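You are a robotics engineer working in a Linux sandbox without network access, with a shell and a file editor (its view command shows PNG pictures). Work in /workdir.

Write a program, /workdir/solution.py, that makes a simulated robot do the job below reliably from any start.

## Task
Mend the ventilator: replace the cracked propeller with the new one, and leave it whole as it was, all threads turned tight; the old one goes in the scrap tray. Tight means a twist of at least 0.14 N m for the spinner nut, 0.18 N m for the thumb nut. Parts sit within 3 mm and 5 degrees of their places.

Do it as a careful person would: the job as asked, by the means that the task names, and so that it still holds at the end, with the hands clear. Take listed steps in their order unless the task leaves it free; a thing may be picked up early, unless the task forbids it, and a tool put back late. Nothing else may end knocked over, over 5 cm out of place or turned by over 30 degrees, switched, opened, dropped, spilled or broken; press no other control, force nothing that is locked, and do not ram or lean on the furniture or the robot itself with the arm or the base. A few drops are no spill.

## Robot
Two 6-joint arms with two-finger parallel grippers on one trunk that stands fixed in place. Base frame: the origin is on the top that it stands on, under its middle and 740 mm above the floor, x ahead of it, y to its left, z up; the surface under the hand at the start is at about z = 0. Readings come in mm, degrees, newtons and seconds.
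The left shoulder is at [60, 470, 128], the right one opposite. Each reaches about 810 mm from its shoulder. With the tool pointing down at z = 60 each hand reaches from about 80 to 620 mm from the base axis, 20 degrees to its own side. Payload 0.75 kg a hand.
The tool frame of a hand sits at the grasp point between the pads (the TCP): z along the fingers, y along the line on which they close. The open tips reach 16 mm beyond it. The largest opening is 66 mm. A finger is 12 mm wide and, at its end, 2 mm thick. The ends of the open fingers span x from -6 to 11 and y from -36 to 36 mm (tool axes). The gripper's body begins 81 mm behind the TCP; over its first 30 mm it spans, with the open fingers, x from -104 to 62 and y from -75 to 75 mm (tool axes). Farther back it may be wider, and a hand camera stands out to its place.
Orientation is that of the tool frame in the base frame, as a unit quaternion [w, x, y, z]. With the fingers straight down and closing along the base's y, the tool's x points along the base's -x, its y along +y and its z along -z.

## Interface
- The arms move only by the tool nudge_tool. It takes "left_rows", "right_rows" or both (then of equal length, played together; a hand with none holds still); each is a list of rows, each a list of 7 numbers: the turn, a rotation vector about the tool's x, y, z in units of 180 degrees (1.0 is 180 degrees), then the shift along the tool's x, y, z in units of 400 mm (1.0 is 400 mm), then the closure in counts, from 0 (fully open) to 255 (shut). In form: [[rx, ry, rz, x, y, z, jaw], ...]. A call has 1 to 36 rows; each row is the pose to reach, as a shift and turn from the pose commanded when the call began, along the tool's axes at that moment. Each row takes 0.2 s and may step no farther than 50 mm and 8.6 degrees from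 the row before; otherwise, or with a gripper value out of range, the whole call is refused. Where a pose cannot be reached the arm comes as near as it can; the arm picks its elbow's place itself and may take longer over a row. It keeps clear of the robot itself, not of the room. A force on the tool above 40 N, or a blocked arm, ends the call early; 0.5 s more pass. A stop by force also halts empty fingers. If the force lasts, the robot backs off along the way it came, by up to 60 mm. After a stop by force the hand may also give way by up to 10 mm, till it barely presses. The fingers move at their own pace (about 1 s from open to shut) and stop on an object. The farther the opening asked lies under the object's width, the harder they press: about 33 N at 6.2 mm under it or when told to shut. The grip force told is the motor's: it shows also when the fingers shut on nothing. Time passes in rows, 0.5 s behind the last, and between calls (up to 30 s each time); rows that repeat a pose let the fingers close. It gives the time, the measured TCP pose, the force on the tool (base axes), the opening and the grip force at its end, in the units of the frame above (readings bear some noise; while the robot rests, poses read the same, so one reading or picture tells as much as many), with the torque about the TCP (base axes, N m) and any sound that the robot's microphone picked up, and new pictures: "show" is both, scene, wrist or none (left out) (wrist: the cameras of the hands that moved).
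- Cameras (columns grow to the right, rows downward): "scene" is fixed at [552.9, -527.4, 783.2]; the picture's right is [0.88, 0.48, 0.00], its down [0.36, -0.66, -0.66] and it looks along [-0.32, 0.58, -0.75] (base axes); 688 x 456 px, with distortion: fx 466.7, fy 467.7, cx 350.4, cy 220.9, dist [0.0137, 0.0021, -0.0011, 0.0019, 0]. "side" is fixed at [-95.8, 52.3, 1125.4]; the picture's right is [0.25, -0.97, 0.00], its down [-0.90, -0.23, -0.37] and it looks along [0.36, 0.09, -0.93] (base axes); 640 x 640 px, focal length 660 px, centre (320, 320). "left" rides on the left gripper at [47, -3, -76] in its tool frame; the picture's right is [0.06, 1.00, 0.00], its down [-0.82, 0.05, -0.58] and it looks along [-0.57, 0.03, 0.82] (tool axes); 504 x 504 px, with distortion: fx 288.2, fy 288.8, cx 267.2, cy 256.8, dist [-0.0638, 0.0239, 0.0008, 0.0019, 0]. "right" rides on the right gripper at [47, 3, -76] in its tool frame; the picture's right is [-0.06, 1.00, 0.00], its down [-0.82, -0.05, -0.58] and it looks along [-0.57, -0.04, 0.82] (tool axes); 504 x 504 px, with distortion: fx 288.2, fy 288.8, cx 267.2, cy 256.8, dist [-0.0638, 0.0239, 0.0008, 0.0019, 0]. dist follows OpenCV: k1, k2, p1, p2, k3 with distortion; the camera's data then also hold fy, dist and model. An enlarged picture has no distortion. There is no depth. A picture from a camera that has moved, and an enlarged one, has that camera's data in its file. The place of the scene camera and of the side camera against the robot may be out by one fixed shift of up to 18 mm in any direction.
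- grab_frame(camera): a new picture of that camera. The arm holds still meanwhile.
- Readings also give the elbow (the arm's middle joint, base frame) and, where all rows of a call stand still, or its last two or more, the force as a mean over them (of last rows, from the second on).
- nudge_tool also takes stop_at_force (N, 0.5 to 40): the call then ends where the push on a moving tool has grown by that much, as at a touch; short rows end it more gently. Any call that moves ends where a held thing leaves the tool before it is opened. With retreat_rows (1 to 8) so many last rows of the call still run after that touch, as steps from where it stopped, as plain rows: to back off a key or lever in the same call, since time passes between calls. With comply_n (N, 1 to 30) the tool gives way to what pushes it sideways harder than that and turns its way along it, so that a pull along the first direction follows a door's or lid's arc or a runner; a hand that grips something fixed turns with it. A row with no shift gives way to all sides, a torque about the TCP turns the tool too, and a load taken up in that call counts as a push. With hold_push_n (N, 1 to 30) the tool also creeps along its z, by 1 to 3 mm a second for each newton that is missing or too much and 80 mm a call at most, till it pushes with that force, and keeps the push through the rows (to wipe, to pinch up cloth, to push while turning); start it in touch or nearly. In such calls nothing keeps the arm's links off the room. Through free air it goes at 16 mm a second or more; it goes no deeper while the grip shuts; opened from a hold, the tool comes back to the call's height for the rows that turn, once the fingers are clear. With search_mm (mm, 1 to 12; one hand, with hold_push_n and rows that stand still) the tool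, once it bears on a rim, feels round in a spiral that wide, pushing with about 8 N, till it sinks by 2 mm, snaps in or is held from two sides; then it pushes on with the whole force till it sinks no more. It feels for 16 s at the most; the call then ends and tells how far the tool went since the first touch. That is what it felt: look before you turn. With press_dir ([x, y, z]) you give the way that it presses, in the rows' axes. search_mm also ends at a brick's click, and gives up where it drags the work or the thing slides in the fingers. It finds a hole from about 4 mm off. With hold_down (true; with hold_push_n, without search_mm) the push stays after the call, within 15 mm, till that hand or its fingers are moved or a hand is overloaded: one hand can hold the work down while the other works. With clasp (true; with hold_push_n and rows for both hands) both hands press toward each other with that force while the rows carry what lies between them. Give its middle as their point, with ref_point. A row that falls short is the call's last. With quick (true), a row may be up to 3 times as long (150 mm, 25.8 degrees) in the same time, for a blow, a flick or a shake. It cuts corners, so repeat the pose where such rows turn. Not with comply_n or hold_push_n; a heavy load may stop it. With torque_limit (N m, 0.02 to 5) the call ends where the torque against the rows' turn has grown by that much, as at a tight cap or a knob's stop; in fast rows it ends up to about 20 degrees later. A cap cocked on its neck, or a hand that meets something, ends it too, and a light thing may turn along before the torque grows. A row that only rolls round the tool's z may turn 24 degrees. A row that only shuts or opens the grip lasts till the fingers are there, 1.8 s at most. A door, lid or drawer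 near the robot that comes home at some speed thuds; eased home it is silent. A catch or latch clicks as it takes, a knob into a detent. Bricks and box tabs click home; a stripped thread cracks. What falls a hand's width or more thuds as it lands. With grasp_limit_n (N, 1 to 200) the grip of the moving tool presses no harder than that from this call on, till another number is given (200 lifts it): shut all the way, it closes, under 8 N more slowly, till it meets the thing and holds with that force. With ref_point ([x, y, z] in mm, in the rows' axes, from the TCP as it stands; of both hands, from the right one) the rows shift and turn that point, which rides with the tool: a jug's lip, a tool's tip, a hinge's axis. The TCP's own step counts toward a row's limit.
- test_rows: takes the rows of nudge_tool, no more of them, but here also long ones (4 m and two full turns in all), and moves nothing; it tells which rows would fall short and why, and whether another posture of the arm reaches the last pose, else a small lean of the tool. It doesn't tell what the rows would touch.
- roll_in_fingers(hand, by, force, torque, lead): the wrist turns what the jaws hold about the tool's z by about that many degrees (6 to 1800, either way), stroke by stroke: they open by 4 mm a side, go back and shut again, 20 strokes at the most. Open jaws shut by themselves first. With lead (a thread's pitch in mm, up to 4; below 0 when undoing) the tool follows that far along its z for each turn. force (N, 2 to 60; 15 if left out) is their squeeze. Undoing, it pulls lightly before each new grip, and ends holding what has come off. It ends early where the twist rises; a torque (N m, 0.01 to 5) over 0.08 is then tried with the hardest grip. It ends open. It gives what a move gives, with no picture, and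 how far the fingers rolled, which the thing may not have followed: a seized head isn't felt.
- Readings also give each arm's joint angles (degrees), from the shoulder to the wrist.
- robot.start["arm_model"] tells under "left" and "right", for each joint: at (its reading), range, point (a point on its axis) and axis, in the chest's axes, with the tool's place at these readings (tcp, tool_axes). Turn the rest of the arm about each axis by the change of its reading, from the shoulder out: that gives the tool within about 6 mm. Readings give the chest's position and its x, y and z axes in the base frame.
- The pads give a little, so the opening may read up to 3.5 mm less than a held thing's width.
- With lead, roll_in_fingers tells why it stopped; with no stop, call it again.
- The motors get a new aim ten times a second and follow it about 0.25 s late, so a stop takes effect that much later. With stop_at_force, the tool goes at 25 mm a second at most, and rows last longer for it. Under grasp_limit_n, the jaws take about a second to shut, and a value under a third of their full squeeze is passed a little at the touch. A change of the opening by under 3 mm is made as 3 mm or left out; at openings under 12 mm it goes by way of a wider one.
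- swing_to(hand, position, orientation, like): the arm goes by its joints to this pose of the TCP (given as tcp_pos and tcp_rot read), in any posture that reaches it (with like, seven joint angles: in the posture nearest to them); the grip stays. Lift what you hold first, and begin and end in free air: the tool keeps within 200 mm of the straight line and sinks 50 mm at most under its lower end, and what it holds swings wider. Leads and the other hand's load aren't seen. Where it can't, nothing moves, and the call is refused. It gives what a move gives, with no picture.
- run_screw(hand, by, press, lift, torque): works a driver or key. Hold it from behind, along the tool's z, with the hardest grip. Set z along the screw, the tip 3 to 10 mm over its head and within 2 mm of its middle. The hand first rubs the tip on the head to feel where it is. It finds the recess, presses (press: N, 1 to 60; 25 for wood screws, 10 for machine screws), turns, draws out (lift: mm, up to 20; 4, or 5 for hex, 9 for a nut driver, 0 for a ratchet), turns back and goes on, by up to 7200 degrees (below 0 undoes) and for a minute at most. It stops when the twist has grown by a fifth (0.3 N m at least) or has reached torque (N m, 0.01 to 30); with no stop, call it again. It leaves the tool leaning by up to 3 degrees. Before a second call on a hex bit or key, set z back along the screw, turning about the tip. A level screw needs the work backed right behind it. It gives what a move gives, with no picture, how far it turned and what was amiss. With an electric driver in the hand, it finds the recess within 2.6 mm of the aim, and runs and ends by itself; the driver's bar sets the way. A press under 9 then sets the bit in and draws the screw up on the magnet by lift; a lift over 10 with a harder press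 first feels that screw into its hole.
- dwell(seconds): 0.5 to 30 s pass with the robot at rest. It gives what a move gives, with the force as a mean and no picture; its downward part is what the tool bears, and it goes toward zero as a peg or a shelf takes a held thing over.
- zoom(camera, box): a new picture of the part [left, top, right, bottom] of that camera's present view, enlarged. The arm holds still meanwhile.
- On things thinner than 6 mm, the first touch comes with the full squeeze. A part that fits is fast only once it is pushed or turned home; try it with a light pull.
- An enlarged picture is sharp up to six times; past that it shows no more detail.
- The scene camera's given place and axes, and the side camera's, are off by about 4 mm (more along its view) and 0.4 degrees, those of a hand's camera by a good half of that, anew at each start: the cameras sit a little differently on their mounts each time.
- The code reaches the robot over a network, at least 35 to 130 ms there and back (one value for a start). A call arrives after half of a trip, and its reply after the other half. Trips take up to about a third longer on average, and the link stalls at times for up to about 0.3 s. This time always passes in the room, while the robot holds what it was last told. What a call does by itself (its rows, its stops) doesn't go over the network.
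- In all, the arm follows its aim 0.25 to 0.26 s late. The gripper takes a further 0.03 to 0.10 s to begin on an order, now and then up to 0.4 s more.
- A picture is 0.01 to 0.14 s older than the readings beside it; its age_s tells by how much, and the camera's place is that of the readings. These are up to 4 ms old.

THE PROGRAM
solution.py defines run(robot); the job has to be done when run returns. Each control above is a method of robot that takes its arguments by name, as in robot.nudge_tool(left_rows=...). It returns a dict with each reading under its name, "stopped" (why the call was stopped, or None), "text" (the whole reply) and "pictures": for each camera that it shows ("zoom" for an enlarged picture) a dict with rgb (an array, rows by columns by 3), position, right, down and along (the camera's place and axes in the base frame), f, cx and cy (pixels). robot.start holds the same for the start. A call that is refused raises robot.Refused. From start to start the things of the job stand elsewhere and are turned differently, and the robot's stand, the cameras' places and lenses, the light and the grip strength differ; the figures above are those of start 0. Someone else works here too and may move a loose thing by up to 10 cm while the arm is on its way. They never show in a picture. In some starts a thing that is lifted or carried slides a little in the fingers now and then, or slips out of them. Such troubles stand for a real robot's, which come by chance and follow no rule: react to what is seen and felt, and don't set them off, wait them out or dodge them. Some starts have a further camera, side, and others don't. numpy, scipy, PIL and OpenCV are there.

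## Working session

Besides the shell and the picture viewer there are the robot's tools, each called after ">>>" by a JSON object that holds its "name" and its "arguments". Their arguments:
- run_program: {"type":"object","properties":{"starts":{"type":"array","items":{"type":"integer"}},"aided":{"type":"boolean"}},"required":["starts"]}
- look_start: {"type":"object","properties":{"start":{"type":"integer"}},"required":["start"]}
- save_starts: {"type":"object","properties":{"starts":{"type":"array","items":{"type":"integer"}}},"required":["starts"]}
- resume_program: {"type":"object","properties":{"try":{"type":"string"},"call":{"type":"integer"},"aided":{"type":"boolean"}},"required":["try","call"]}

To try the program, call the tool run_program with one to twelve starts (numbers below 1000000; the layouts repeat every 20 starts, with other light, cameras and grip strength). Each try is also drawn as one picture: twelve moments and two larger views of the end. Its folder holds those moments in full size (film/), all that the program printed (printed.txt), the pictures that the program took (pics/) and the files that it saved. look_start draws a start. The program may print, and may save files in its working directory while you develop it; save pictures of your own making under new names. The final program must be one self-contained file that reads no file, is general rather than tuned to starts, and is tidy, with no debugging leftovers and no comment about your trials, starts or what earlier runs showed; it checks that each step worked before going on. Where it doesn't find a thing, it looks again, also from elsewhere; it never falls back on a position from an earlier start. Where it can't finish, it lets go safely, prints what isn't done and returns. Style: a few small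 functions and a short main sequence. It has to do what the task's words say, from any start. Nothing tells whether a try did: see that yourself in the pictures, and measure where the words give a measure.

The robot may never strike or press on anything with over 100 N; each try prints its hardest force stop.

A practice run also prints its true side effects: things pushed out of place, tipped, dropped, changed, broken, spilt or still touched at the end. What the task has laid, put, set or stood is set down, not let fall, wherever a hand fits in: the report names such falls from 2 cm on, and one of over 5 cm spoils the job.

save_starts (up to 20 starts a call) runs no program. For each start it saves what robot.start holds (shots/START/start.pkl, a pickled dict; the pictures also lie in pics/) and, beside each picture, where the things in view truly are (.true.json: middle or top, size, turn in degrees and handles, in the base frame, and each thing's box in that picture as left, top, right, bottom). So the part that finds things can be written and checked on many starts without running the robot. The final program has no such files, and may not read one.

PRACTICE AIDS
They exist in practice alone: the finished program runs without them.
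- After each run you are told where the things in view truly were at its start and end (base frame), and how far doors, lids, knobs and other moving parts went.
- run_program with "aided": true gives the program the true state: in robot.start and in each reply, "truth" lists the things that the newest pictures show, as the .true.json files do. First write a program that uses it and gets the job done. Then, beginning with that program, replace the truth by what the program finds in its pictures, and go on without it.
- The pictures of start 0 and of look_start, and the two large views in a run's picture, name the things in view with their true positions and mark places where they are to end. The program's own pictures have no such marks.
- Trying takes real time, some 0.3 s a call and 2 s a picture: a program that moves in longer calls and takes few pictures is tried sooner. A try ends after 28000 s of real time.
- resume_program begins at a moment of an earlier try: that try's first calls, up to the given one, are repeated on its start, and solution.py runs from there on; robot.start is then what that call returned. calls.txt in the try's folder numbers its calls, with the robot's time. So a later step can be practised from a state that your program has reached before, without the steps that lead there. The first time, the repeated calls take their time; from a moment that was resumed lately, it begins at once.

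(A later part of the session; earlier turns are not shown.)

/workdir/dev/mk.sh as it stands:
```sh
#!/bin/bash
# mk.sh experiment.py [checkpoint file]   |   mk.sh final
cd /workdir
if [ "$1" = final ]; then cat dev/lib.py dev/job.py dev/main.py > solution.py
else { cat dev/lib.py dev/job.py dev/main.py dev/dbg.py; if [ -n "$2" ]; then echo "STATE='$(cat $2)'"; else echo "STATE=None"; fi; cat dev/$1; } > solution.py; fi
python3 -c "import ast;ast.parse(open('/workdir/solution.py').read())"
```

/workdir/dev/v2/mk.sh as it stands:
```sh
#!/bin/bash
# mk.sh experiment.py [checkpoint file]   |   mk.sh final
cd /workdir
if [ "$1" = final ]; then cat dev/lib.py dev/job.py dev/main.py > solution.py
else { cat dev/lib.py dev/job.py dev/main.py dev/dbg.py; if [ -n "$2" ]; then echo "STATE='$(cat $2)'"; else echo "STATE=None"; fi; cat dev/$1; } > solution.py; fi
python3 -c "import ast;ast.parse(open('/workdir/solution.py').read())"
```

>>> {"name": "run_program", "arguments": {"starts": [224,232,210,227,246,213], "aided": true}}

```text
start 224: the program ran to its end; ended at 1212 s after 763 calls; force stops 0; side effects: none; picture: runs/064_start224/film.png
truly, at the start (base frame, mm): propeller middle [121.0, -186.0, 16.0], turned -105.0 degrees; louvre panel middle [207.0, 50.0, 105.0], turned -90.0 degrees; spinner nut middle [220.0, 50.0, 83.0], turned -90.0 degrees; thumb nut middle [113.0, 50.0, 100.0], turned -90.0 degrees; cracked propeller middle [221.0, 50.0, 54.0], turned -90.0 degrees; scrap tray top [320.0, -200.0, 4.0], turned -90.0 degrees; scrap tray middle [320.0, -200.0, 15.0], turned -90.0 degrees; fan leaflet middle [456.0, 418.0, 133.0], turned -106.0 degrees
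truly, at the end (base frame, mm): propeller middle [121.0, -186.0, 16.0], turned -105.0 degrees; louvre panel middle [134.0, 116.0, 99.0], turned -84.0 degrees; spinner nut middle [220.0, 50.0, 83.0], turned -90.0 degrees; thumb nut middle [127.0, 229.0, 10.0], turned -35.0 degrees; cracked propeller middle [221.0, 50.0, 54.0], turned -90.0 degrees; scrap tray top [320.0, -200.0, 4.0], turned -90.0 degrees; scrap tray middle [320.0, -200.0, 15.0], turned -90.0 degrees
LOOP panel 3 fetch  c 283 hand [-321.  111.   30.] lies [-332.  113.   20.] 0
LOOP panel 13 park  c 760 hand [-124.   72.  131.] lies [-86.  66.  99.] 11

start 232: the program ran to its end; ended at 2374 s after 1444 calls; force stops 0; side effects: none; picture: runs/064_start232/film.png
truly, at the start (base frame, mm): propeller middle [188.0, -45.0, 16.0], turned -70.0 degrees; louvre panel middle [407.0, 100.0, 105.0], turned -90.0 degrees; spinner nut middle [420.0, 100.0, 83.0], turned -90.0 degrees; thumb nut middle [313.0, 100.0, 100.0], turned -90.0 degrees; cracked propeller middle [421.0, 100.0, 54.0], turned -90.0 degrees; scrap tray top [520.0, -150.0, 4.0], turned -90.0 degrees; scrap tray middle [520.0, -150.0, 15.0], turned -90.0 degrees; fan leaflet middle [701.0, 286.0, 133.0], turned -87.0 degrees
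truly, at the end (base frame, mm): propeller middle [188.0, -45.0, 16.0], turned -70.0 degrees; louvre panel middle [407.0, 100.0, 105.0], turned -90.0 degrees; spinner nut middle [420.0, 100.0, 83.0], turned -90.0 degrees; thumb nut middle [327.0, 279.0, 10.0], turned 110.0 degrees; cracked propeller middle [421.0, 100.0, 54.0], turned -90.0 degrees; scrap tray top [520.0, -150.0, 4.0], turned -90.0 degrees; scrap tray middle [520.0, -150.0, 15.0], turned -90.0 degrees; fan leaflet middle [701.0, 286.0, 133.0], turned -87.0 degrees
LOOP panel 10 park  c 593 hand [ -0.  -1. 126.] lies [-13.   0. 105.] 0
LOOP panel 11 park  c 613 hand [-266.   99.   38.] lies [-280.   99.   20.] 0
LOOP panel 15 park  c 776 hand [-265.   99.   70.] lies [-278.   96.   20.] 0

start 210: the program ran to its end; ended at 2512 s after 1524 calls; force stops 0; side effects: none; picture: runs/064_start210/film.png
truly, at the start (base frame, mm): propeller middle [174.0, -65.0, 16.0], turned 84.0 degrees; louvre panel middle [407.0, 50.0, 105.0], turned -90.0 degrees; spinner nut middle [420.0, 50.0, 83.0], turned -90.0 degrees; thumb nut middle [313.0, 50.0, 100.0], turned -90.0 degrees; cracked propeller middle [421.0, 50.0, 54.0], turned -90.0 degrees; scrap tray top [520.0, -200.0, 4.0], turned -90.0 degrees; scrap tray middle [520.0, -200.0, 15.0], turned -90.0 degrees
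truly, at the end (base frame, mm): propeller middle [174.0, -65.0, 16.0], turned 84.0 degrees; louvre panel middle [408.0, 49.0, 105.0], turned -90.0 degrees; spinner nut middle [420.0, 50.0, 83.0], turned -90.0 degrees; thumb nut middle [325.0, 228.0, 10.0], turned -69.0 degrees; cracked propeller middle [421.0, 50.0, 54.0], turned -90.0 degrees; scrap tray top [520.0, -200.0, 4.0], turned -90.0 degrees; scrap tray middle [520.0, -200.0, 15.0], turned -90.0 degrees
LOOP panel 11 insert  c 668 hand [-264.  133.  102.] lies [-275.  132.   20.] 0
LOOP panel 12 fetch  c 714 hand [-265.  135.   29.] lies [-278.  134.   20.] 0
LOOP panel 18 fetch  c 1011 hand [-264.  132.   30.] lies [-278.  131.   20.] 0
LOOP panel 19 insert  c 1060 hand [-170.   88.  127.] lies [-244.  109.   20.] 0
LOOP panel 22 park  c 1197 hand [-264.  133.   38.] lies [-277.  132.   20.] 0
LOOP panel 23 off  c 1221 hand [-265.  135.   28.] lies [-276.  133.   20.] 0

start 227: the program ran to its end; ended at 228 s after 124 calls; force stops 0; side effects: none; picture: runs/064_start227/film.png
truly, at the start (base frame, mm): propeller middle [161.0, -123.0, 16.0], turned -151.0 degrees; louvre panel middle [357.0, 100.0, 105.0], turned -90.0 degrees; spinner nut middle [370.0, 100.0, 83.0], turned -90.0 degrees; thumb nut middle [263.0, 100.0, 100.0], turned -90.0 degrees; cracked propeller middle [371.0, 100.0, 54.0], turned -90.0 degrees; scrap tray top [470.0, -150.0, 4.0], turned -90.0 degrees; scrap tray middle [470.0, -150.0, 15.0], turned -90.0 degrees
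truly, at the end (base frame, mm): propeller middle [161.0, -123.0, 16.0], turned -151.0 degrees; louvre panel middle [211.0, 148.0, 75.0], turned -107.0 degrees; spinner nut middle [370.0, 100.0, 83.0], turned -90.0 degrees; thumb nut middle [275.0, 279.0, 10.0], turned 20.0 degrees; cracked propeller middle [371.0, 100.0, 54.0], turned -90.0 degrees; scrap tray top [470.0, -150.0, 4.0], turned -90.0 degrees; scrap tray middle [470.0, -150.0, 15.0], turned -90.0 degrees; fan leaflet middle [589.0, 447.0, 133.0], turned -80.0 degrees
LOOP panel 0 insert  c 121 hand [-73.  25. 125.] lies [-159.   48.   75.] 30

start 246: the program crashed; ended at 1864 s after 1144 calls; force stops 0; side effects: none; picture: runs/064_start246/film.png
truly, at the start (base frame, mm): propeller middle [125.0, -180.0, 16.0], turned -140.0 degrees; louvre panel middle [257.0, 100.0, 105.0], turned -90.0 degrees; spinner nut middle [270.0, 100.0, 83.0], turned -90.0 degrees; thumb nut middle [163.0, 100.0, 100.0], turned -90.0 degrees; cracked propeller middle [271.0, 100.0, 54.0], turned -90.0 degrees; scrap tray top [370.0, -150.0, 4.0], turned -90.0 degrees; scrap tray middle [370.0, -150.0, 15.0], turned -90.0 degrees; fan leaflet middle [439.0, 457.0, 133.0], turned -77.0 degrees
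truly, at the end (base frame, mm): propeller middle [125.0, -180.0, 16.0], turned -140.0 degrees; louvre panel middle [256.0, 102.0, 111.0], turned -89.0 degrees; spinner nut middle [270.0, 100.0, 83.0], turned -90.0 degrees; thumb nut middle [176.0, 281.0, 10.0], turned 155.0 degrees; cracked propeller middle [271.0, 100.0, 54.0], turned -90.0 degrees; scrap tray top [370.0, -150.0, 4.0], turned -90.0 degrees; scrap tray middle [370.0, -150.0, 15.0], turned -90.0 degrees; fan leaflet middle [439.0, 457.0, 133.0], turned -77.0 degrees
LOOP panel 0 park  c 100 hand [-264.   96.   36.] lies [-274.   97.   20.] 0
LOOP panel 22 park  c 1140 hand [  0.  -0. 127.] lies [-14.   2. 111.] 3
Traceback (most recent call last):
  File "solution.py", line 1160, in run
    part.fetch(); stage='park'; part.set_down(part.parking)
                                ~~~~~~~~~~~~~^^^^^^^^^^^^^^
  File "solution.py", line 682, in set_down
    self.carry(spot + 35 * UP, R)
    ~~~~~~~~~~^^^^^^^^^^^^^^^^^^^
  File "solution.py", line 664, in carry
    self.hand.travel(self.hand.holding(foot, R), self.hand.holding(CARRY * UP, R).p[2])
    ~~~~~~~~~~~~~~~~^^^^^^^^^^^^^^^^^^^^^^^^^^^^^^^^^^^^^^^^^^^^^^^^^^^^^^^^^^^^^^^^^^^
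  File "solution.py", line 455, in travel
    self.move(Pose(raised(here.p, height), here.R))
    ~~~~~~~~~^^^^^^^^^^^^^^^^^^^^^^^^^^^^^^^^^^^^^^
  File "solution.py", line 1096, in g
    r=f(self,*a,**k)
  File "solution.py", line 442, in move
    self.play([(self.aim + aims[0]) / 2] + aims + [aims[-1], aims[-1]] + ([] if press else [q + self.sag]), press)
    ~~~~~~~~~^^^^^^^^^^^^^^^^^^^^^^^^^^^^^^^^^^^^^^^^^^^^^^^^^^^^^^^^^^^^^^^^^^^^^^^^^^^^^^^^^^^^^^^^^^^^^^^^^^^^^
  File "solution.py", line 429, in play
    if self.send(rows, part[-1], may_stop):
       ~~~~~~~~~^^^^^^^^^^^^^^^^^^^^^^^^^^
  File "solution.py", line 412, in send
    raise Trouble(f'the {part.name} slipped out of the fingers')
<run_path>.Trouble: the louvre panel slipped out of the fingers

During handling of the above exception, another exception occurred:

Traceback (most recent call last):
  File "solution.py", line 1182, in run
    _run(robot)
    ~~~~^^^^^^^
  File "solution.py", line 1174, in run
    part.recover()
    ~~~~~~~~~~~~^^
  File "solution.py", line 762, in recover
    hand.relax()
    ~~~~~~~~~~^^
  File "solution.py", line 501, in relax
    self.play([self.q + self.sag])
    ~~~~~~~~~^^^^^^^^^^^^^^^^^^^^^
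  File "solution.py", line 429, in play
    if self.send(rows, part[-1], may_stop):
       ~~~~~~~~~^^^^^^^^^^^^^^^^^^^^^^^^^^
  File "solution.py", line 414, in send
    raise Trouble(f'the {self.name} arm was {stopped}')
<run_path>.Trouble: the left arm was stopped in row 1 (left hand): the held thing left the tool; the commanded pose is now the measured one

start 213: the program ran to its end; ended at 2490 s after 1503 calls; force stops 0; side effects: none; picture: runs/064_start213/film.png
truly, at the start (base frame, mm): propeller middle [156.0, -215.0, 16.0], turned 114.0 degrees; louvre panel middle [307.0, 0.0, 105.0], turned -90.0 degrees; spinner nut middle [320.0, 0.0, 83.0], turned -90.0 degrees; thumb nut middle [213.0, 0.0, 100.0], turned -90.0 degrees; cracked propeller middle [321.0, 0.0, 54.0], turned -90.0 degrees; scrap tray top [420.0, -250.0, 4.0], turned -90.0 degrees; scrap tray middle [420.0, -250.0, 15.0], turned -90.0 degrees; fan leaflet middle [562.0, 349.0, 133.0], turned -93.0 degrees
truly, at the end (base frame, mm): propeller middle [156.0, -215.0, 16.0], turned 114.0 degrees; louvre panel middle [308.0, -1.0, 105.0], turned -90.0 degrees; spinner nut middle [320.0, 0.0, 83.0], turned -90.0 degrees; thumb nut middle [226.0, 179.0, 10.0], turned -71.0 degrees; cracked propeller middle [321.0, 0.0, 54.0], turned -90.0 degrees; scrap tray top [420.0, -250.0, 4.0], turned -90.0 degrees; scrap tray middle [420.0, -250.0, 15.0], turned -90.0 degrees; fan leaflet middle [562.0, 349.0, 133.0], turned -93.0 degrees
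LOOP panel 4 fetch  c 338 hand [-264.  206.   30.] lies [-277.  207.   20.] 0
LOOP panel 7 insert  c 486 hand [-264.  207.  129.] lies [-274.  200.   20.] 0
LOOP panel 11 park  c 667 hand [-263.  207.   37.] lies [-276.  207.   20.] 0
LOOP panel 13 insert  c 759 hand [-265.  209.  116.] lies [-277.  205.   20.] 0
LOOP panel 16 insert  c 898 hand [-265.  208.  129.] lies [-277.  206.   20.] 0
LOOP panel 18 park  c 981 hand [-264.  207.   58.] lies [-276.  208.   20.] 0
```

```bash
cd /workdir; sed -i "s/^WHICH=.*/WHICH={'old':30}/; s/^                    part.recover()/                    attempt(robot,part.recover)/" dev/e26.py; dev/mk.sh e26.py
```

```text
(no output)
```

>>> {"name": "run_program", "arguments": {"starts": [224,232,210,227,246,213], "aided": true}}

```text
start 224: the program ran to its end; ended at 2506 s after 1600 calls; force stops 0; side effects: none; picture: runs/065_start224/film.png
truly, at the start (base frame, mm): propeller middle [121.0, -186.0, 16.0], turned -105.0 degrees; louvre panel middle [207.0, 50.0, 105.0], turned -90.0 degrees; spinner nut middle [220.0, 50.0, 83.0], turned -90.0 degrees; thumb nut middle [113.0, 50.0, 100.0], turned -90.0 degrees; cracked propeller middle [221.0, 50.0, 54.0], turned -90.0 degrees; scrap tray top [320.0, -200.0, 4.0], turned -90.0 degrees; scrap tray middle [320.0, -200.0, 15.0], turned -90.0 degrees; fan leaflet middle [456.0, 418.0, 133.0], turned -106.0 degrees
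truly, at the end (base frame, mm): propeller middle [121.0, -186.0, 16.0], turned -105.0 degrees; louvre panel middle [-55.0, 202.0, 20.0], turned -90.0 degrees; spinner nut middle [212.0, 253.0, 13.0], turned -32.0 degrees; thumb nut middle [127.0, 228.0, 10.0], turned -33.0 degrees; cracked propeller middle [221.0, 49.0, 54.0], turned -107.0 degrees; scrap tray top [322.0, -198.0, 4.0], turned -90.0 degrees; scrap tray middle [322.0, -198.0, 15.0], turned -90.0 degrees; fan leaflet middle [456.0, 418.0, 133.0], turned -106.0 degrees
LOOP old 12 off  c 784 hand [ 1.  2. 66.] lies [ 1. -1. 54.] 0
LOOP old 13 off  c 803 hand [-1.  0. 79.] lies [ 1. -1. 54.] 0
LOOP old 15 park  c 885 hand [ 100. -251.   39.] lies [ 102. -251.   20.] 0
LOOP old 26 off  c 1444 hand [-1.  1. 74.] lies [ 1.  0. 54.] 0

start 232: the program ran to its end; ended at 3319 s after 2071 calls; force stops 0; side effects: none; picture: runs/065_start232/film.png
truly, at the start (base frame, mm): propeller middle [188.0, -45.0, 16.0], turned -70.0 degrees; louvre panel middle [407.0, 100.0, 105.0], turned -90.0 degrees; spinner nut middle [420.0, 100.0, 83.0], turned -90.0 degrees; thumb nut middle [313.0, 100.0, 100.0], turned -90.0 degrees; cracked propeller middle [421.0, 100.0, 54.0], turned -90.0 degrees; scrap tray top [520.0, -150.0, 4.0], turned -90.0 degrees; scrap tray middle [520.0, -150.0, 15.0], turned -90.0 degrees; fan leaflet middle [701.0, 286.0, 133.0], turned -87.0 degrees
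truly, at the end (base frame, mm): propeller middle [188.0, -45.0, 16.0], turned -70.0 degrees; louvre panel middle [144.0, 199.0, 20.0], turned -90.0 degrees; spinner nut middle [410.0, 296.0, 13.0], turned -68.0 degrees; thumb nut middle [325.0, 280.0, 10.0], turned -66.0 degrees; cracked propeller middle [421.0, 100.0, 54.0], turned -86.0 degrees; scrap tray top [521.0, -149.0, 4.0], turned -90.0 degrees; scrap tray middle [521.0, -149.0, 15.0], turned -90.0 degrees; fan leaflet middle [701.0, 286.0, 133.0], turned -87.0 degrees
LOOP old 9 insert  c 693 hand [ 102. -251.  129.] lies [ 106. -249.   20.] 0

start 210: the program ran to its end; ended at 3160 s after 1908 calls; force stops 0; side effects: none; picture: runs/065_start210/film.png
truly, at the start (base frame, mm): propeller middle [174.0, -65.0, 16.0], turned 84.0 degrees; louvre panel middle [407.0, 50.0, 105.0], turned -90.0 degrees; spinner nut middle [420.0, 50.0, 83.0], turned -90.0 degrees; thumb nut middle [313.0, 50.0, 100.0], turned -90.0 degrees; cracked propeller middle [421.0, 50.0, 54.0], turned -90.0 degrees; scrap tray top [520.0, -200.0, 4.0], turned -90.0 degrees; scrap tray middle [520.0, -200.0, 15.0], turned -90.0 degrees
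truly, at the end (base frame, mm): propeller middle [174.0, -65.0, 16.0], turned 84.0 degrees; louvre panel middle [142.0, 184.0, 20.0], turned -90.0 degrees; spinner nut middle [409.0, 254.0, 13.0], turned -76.0 degrees; thumb nut middle [55.0, 243.0, 15.0], turned 143.0 degrees; cracked propeller middle [514.0, -197.0, 20.0], turned -121.0 degrees; scrap tray top [521.0, -199.0, 4.0], turned -90.0 degrees; scrap tray middle [521.0, -199.0, 15.0], turned -90.0 degrees
LOOP old 0 insert  c 370 hand [ 102. -250.  127.] lies [ 101. -254.   20.] 0
LOOP old 6 off  c 692 hand [-2. -1. 94.] lies [ 2. -1. 54.] 0
LOOP old 8 off  c 764 hand [-0.  0. 67.] lies [ 1.  0. 54.] 0
LOOP old 12 fetch  c 979 hand [ 101. -250.   30.] lies [ 101. -248.   20.] 0
LOOP old 19 off  c 1335 hand [-1. -0. 94.] lies [ 1. -1. 54.] 0
LOOP old 29 fetch  c 1895 hand [ 102. -247.   32.] lies [  94. -247.   20.] 0

start 227: the program ran to its end; ended at 2875 s after 1754 calls; force stops 0; side effects: none; picture: runs/065_start227/film.png
truly, at the start (base frame, mm): propeller middle [161.0, -123.0, 16.0], turned -151.0 degrees; louvre panel middle [357.0, 100.0, 105.0], turned -90.0 degrees; spinner nut middle [370.0, 100.0, 83.0], turned -90.0 degrees; thumb nut middle [263.0, 100.0, 100.0], turned -90.0 degrees; cracked propeller middle [371.0, 100.0, 54.0], turned -90.0 degrees; scrap tray top [470.0, -150.0, 4.0], turned -90.0 degrees; scrap tray middle [470.0, -150.0, 15.0], turned -90.0 degrees
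truly, at the end (base frame, mm): propeller middle [161.0, -123.0, 16.0], turned -151.0 degrees; louvre panel middle [93.0, 194.0, 20.0], turned -90.0 degrees; spinner nut middle [360.0, 304.0, 13.0], turned -155.0 degrees; thumb nut middle [274.0, 280.0, 10.0], turned 21.0 degrees; cracked propeller middle [371.0, 99.0, 54.0], turned -120.0 degrees; scrap tray top [470.0, -149.0, 4.0], turned -90.0 degrees; scrap tray middle [470.0, -149.0, 15.0], turned -90.0 degrees; fan leaflet middle [589.0, 447.0, 133.0], turned -80.0 degrees
LOOP old 11 off  c 777 hand [-1. -2. 71.] lies [ 1.  0. 54.] 0
LOOP old 13 insert  c 882 hand [ 101. -248.  130.] lies [ 101. -246.   20.] 0
LOOP old 17 insert  c 1107 hand [ 35. -87. 124.] lies [ 111. -259.   20.] 0
LOOP old 26 off  c 1569 hand [ 1.  0. 99.] lies [ 1. -1. 54.] 0

start 246: the program ran to its end; ended at 1621 s after 949 calls; force stops 0; side effects: kf worn was dropped, not set down; picture: runs/065_start246/film.png
truly, at the start (base frame, mm): propeller middle [125.0, -180.0, 16.0], turned -140.0 degrees; louvre panel middle [257.0, 100.0, 105.0], turned -90.0 degrees; spinner nut middle [270.0, 100.0, 83.0], turned -90.0 degrees; thumb nut middle [163.0, 100.0, 100.0], turned -90.0 degrees; cracked propeller middle [271.0, 100.0, 54.0], turned -90.0 degrees; scrap tray top [370.0, -150.0, 4.0], turned -90.0 degrees; scrap tray middle [370.0, -150.0, 15.0], turned -90.0 degrees; fan leaflet middle [439.0, 457.0, 133.0], turned -77.0 degrees
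truly, at the end (base frame, mm): propeller middle [125.0, -180.0, 16.0], turned -140.0 degrees; louvre panel middle [-6.0, 196.0, 20.0], turned -90.0 degrees; spinner nut middle [261.0, 304.0, 13.0], turned -140.0 degrees; thumb nut middle [176.0, 281.0, 10.0], turned 155.0 degrees; cracked propeller middle [339.0, -102.0, 39.0], turned -77.0 degrees; scrap tray top [371.0, -149.0, 4.0], turned -90.0 degrees; scrap tray middle [371.0, -149.0, 15.0], turned -90.0 degrees; fan leaflet middle [439.0, 457.0, 133.0], turned -77.0 degrees
LOOP old 4 off  c 370 hand [-0. -0. 90.] lies [ 1.  0. 54.] 0
LOOP old 10 off  c 669 hand [-0. -1. 73.] lies [ 1.  1. 54.] 0
LOOP old 16 park  c 946 hand [  89. -222.  133.] lies [  69. -202.   39.] 23

start 213: the program ran to its end; ended at 2355 s after 1530 calls; force stops 0; side effects: none; picture: runs/065_start213/film.png
truly, at the start (base frame, mm): propeller middle [156.0, -215.0, 16.0], turned 114.0 degrees; louvre panel middle [307.0, 0.0, 105.0], turned -90.0 degrees; spinner nut middle [320.0, 0.0, 83.0], turned -90.0 degrees; thumb nut middle [213.0, 0.0, 100.0], turned -90.0 degrees; cracked propeller middle [321.0, 0.0, 54.0], turned -90.0 degrees; scrap tray top [420.0, -250.0, 4.0], turned -90.0 degrees; scrap tray middle [420.0, -250.0, 15.0], turned -90.0 degrees; fan leaflet middle [562.0, 349.0, 133.0], turned -93.0 degrees
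truly, at the end (base frame, mm): propeller middle [156.0, -215.0, 16.0], turned 114.0 degrees; louvre panel middle [45.0, 206.0, 20.0], turned -90.0 degrees; spinner nut middle [311.0, 203.0, 13.0], turned -140.0 degrees; thumb nut middle [227.0, 178.0, 10.0], turned 20.0 degrees; cracked propeller middle [320.0, -1.0, 54.0], turned -160.0 degrees; scrap tray top [424.0, -248.0, 4.0], turned -91.0 degrees; scrap tray middle [424.0, -248.0, 15.0], turned -91.0 degrees; fan leaflet middle [562.0, 349.0, 133.0], turned -93.0 degrees
LOOP old 1 off  c 223 hand [ 0. -1. 80.] lies [ 1. -1. 54.] 0
LOOP old 11 off  c 685 hand [ 0.  1. 93.] lies [ 2.  0. 54.] 0
LOOP old 15 off  c 860 hand [ 0.  0. 80.] lies [ 2.  0. 54.] 0
LOOP old 22 insert  c 1199 hand [ 101. -250.  128.] lies [ 106. -256.   20.] 0
LOOP old 26 park  c 1372 hand [  74. -188.  132.] lies [ 114. -238.   20.] 0
```

```bash
cd /workdir; grep -E "rouble|THUMB|thumb|PANEL|>>" runs/065_start210/dbg.txt | grep -v "fit #.*NONE" | cut -c1-190 | awk 'NR>10' | head -50
```

```text
   find #12 PANEL [414.11  55.08  84.64] rot [0.07 0.07 0.73] moved [-0.19  0.17 -0.36] hits 329 0.96 truth [407.0, 50.0] foot 85.0 tilt 0 yaw -90.0
   find #13 PANEL [414.21  55.25  85.11] rot [ 0.07 -0.    0.73] moved [-0.04  0.11  0.11] hits 369 0.95 truth [407.0, 50.0] foot 85.0 tilt 0 yaw -90.0
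  l close thumb nut w 26.5 g 30.4 held [ 0.01 -0.42 22.07]
  l close thumb nut w 26.0 g 29.7 held [-0.07  0.39 21.98]
  l close thumb nut w 25.5 g 30.3 held [-0.95  0.39 22.09]
  l close thumb nut w 25.2 g 30.0 held [ 0.8   0.5  21.76]
  l close thumb nut w 25.8 g 29.7 held [ 0.04  0.52 21.81]
  l close thumb nut w 25.8 g 30.1 held [-0.73  0.35 20.07]
  l close thumb nut w 26.0 g 30.1 held [-0.02  0.66 20.  ]
  l close thumb nut w 25.8 g 30.2 held [-0.14  0.53 19.34]
  HOLD #14 thumb nut moved [ 0.03  0.58 -0.01] tilt 1.4 at [335.81  63.16 118.78] truth [312.0, 52.0] foot 118.0 tilt 2
   >> stopped in row 7 (left hand): the held thing left the tool; the commanded pose is now the measured one
Trouble: the thumb nut slipped out of the fingers
  INSPECT thumb nut None
   find #17 THUMB_NUT NONE truth [320.0, 109.0] foot 90.0 tilt 0 yaw 143.0
   find #18 THUMB_NUT NONE truth [320.0, 109.0] foot 90.0 tilt 0 yaw 143.0
   find #19 THUMB_NUT NONE truth [320.0, 109.0] foot 90.0 tilt 0 yaw 143.0
   find #20 THUMB_NUT [231.79 -73.72   0.  ] rot [-0.   -0.   85.13] moved [-108.79 -141.12    0.  ] hits 29 0.71 truth [320.0, 109.0] foot 90.0 tilt 0 yaw 143.0
   find #21 THUMB_NUT NONE truth [320.0, 109.0] foot 90.0 tilt 0 yaw 143.0
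   find #22 THUMB_NUT NONE truth [320.0, 109.0] foot 90.0 tilt 0 yaw 143.0
   find #23 THUMB_NUT NONE truth [320.0, 109.0] foot 90.0 tilt 0 yaw 143.0
   find #24 THUMB_NUT NONE truth [320.0, 109.0] foot 90.0 tilt 0 yaw 143.0
   find #25 THUMB_NUT NONE truth [320.0, 109.0] foot 90.0 tilt 0 yaw 143.0
   find #26 THUMB_NUT [ 216.8  -101.37   13.35] rot [-126.48    1.75  126.48] moved [-64.99 -27.64  13.35] hits 23 0.56 truth [320.0, 109.0] foot 90.0 tilt 0 yaw 143.0
   find #27 THUMB_NUT NONE truth [320.0, 109.0] foot 90.0 tilt 0 yaw 143.0
   find #28 THUMB_NUT NONE truth [320.0, 109.0] foot 90.0 tilt 0 yaw 143.0
   find #29 THUMB_NUT NONE truth [320.0, 109.0] foot 90.0 tilt 0 yaw 143.0
   find #30 THUMB_NUT NONE truth [320.0, 109.0] foot 90.0 tilt 0 yaw 143.0
   find #31 THUMB_NUT NONE truth [320.0, 109.0] foot 90.0 tilt 0 yaw 143.0
   find #32 THUMB_NUT NONE truth [320.0, 109.0] foot 90.0 tilt 0 yaw 143.0
   find #33 THUMB_NUT NONE truth [320.0, 109.0] foot 90.0 tilt 0 yaw 143.0
   find #34 THUMB_NUT NONE truth [320.0, 109.0] foot 90.0 tilt 0 yaw 143.0
Trouble: the thumb nut is nowhere to be seen
  INSPECT thumb nut None
   find #37 THUMB_NUT NONE truth [320.0, 109.0] foot 90.0 tilt 0 yaw 143.0
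   find #38 THUMB_NUT NONE truth [320.0, 109.0] foot 90.0 tilt 0 yaw 143.0
   find #39 THUMB_NUT NONE truth [320.0, 109.0] foot 90.0 tilt 0 yaw 143.0
   find #40 THUMB_NUT NONE truth [320.0, 109.0] foot 90.0 tilt 0 yaw 143.0
   find #41 THUMB_NUT NONE truth [320.0, 109.0] foot 90.0 tilt 0 yaw 143.0
   find #42 THUMB_NUT NONE truth [320.0, 109.0] foot 90.0 tilt 0 yaw 143.0
   find #43 THUMB_NUT NONE truth [320.0, 109.0] foot 90.0 tilt 0 yaw 143.0
Trouble: the thumb nut is nowhere to be seen
  INSPECT thumb nut None
   find #46 THUMB_NUT NONE truth [320.0, 109.0] foot 90.0 tilt 0 yaw 143.0
   find #47 THUMB_NUT NONE truth [320.0, 109.0] foot 90.0 tilt 0 yaw 143.0
   find #48 THUMB_NUT NONE truth [320.0, 109.0] foot 90.0 tilt 0 yaw 143.0
   find #49 THUMB_NUT NONE truth [320.0, 109.0] foot 90.0 tilt 0 yaw 143.0
   find #50 THUMB_NUT NONE truth [320.0, 109.0] foot 90.0 tilt 0 yaw 143.0
   find #51 THUMB_NUT NONE truth [320.0, 109.0] foot 90.0 tilt 0 yaw 143.0
   find #52 THUMB_NUT NONE truth [320.0, 109.0] foot 90.0 tilt 0 yaw 143.0
```

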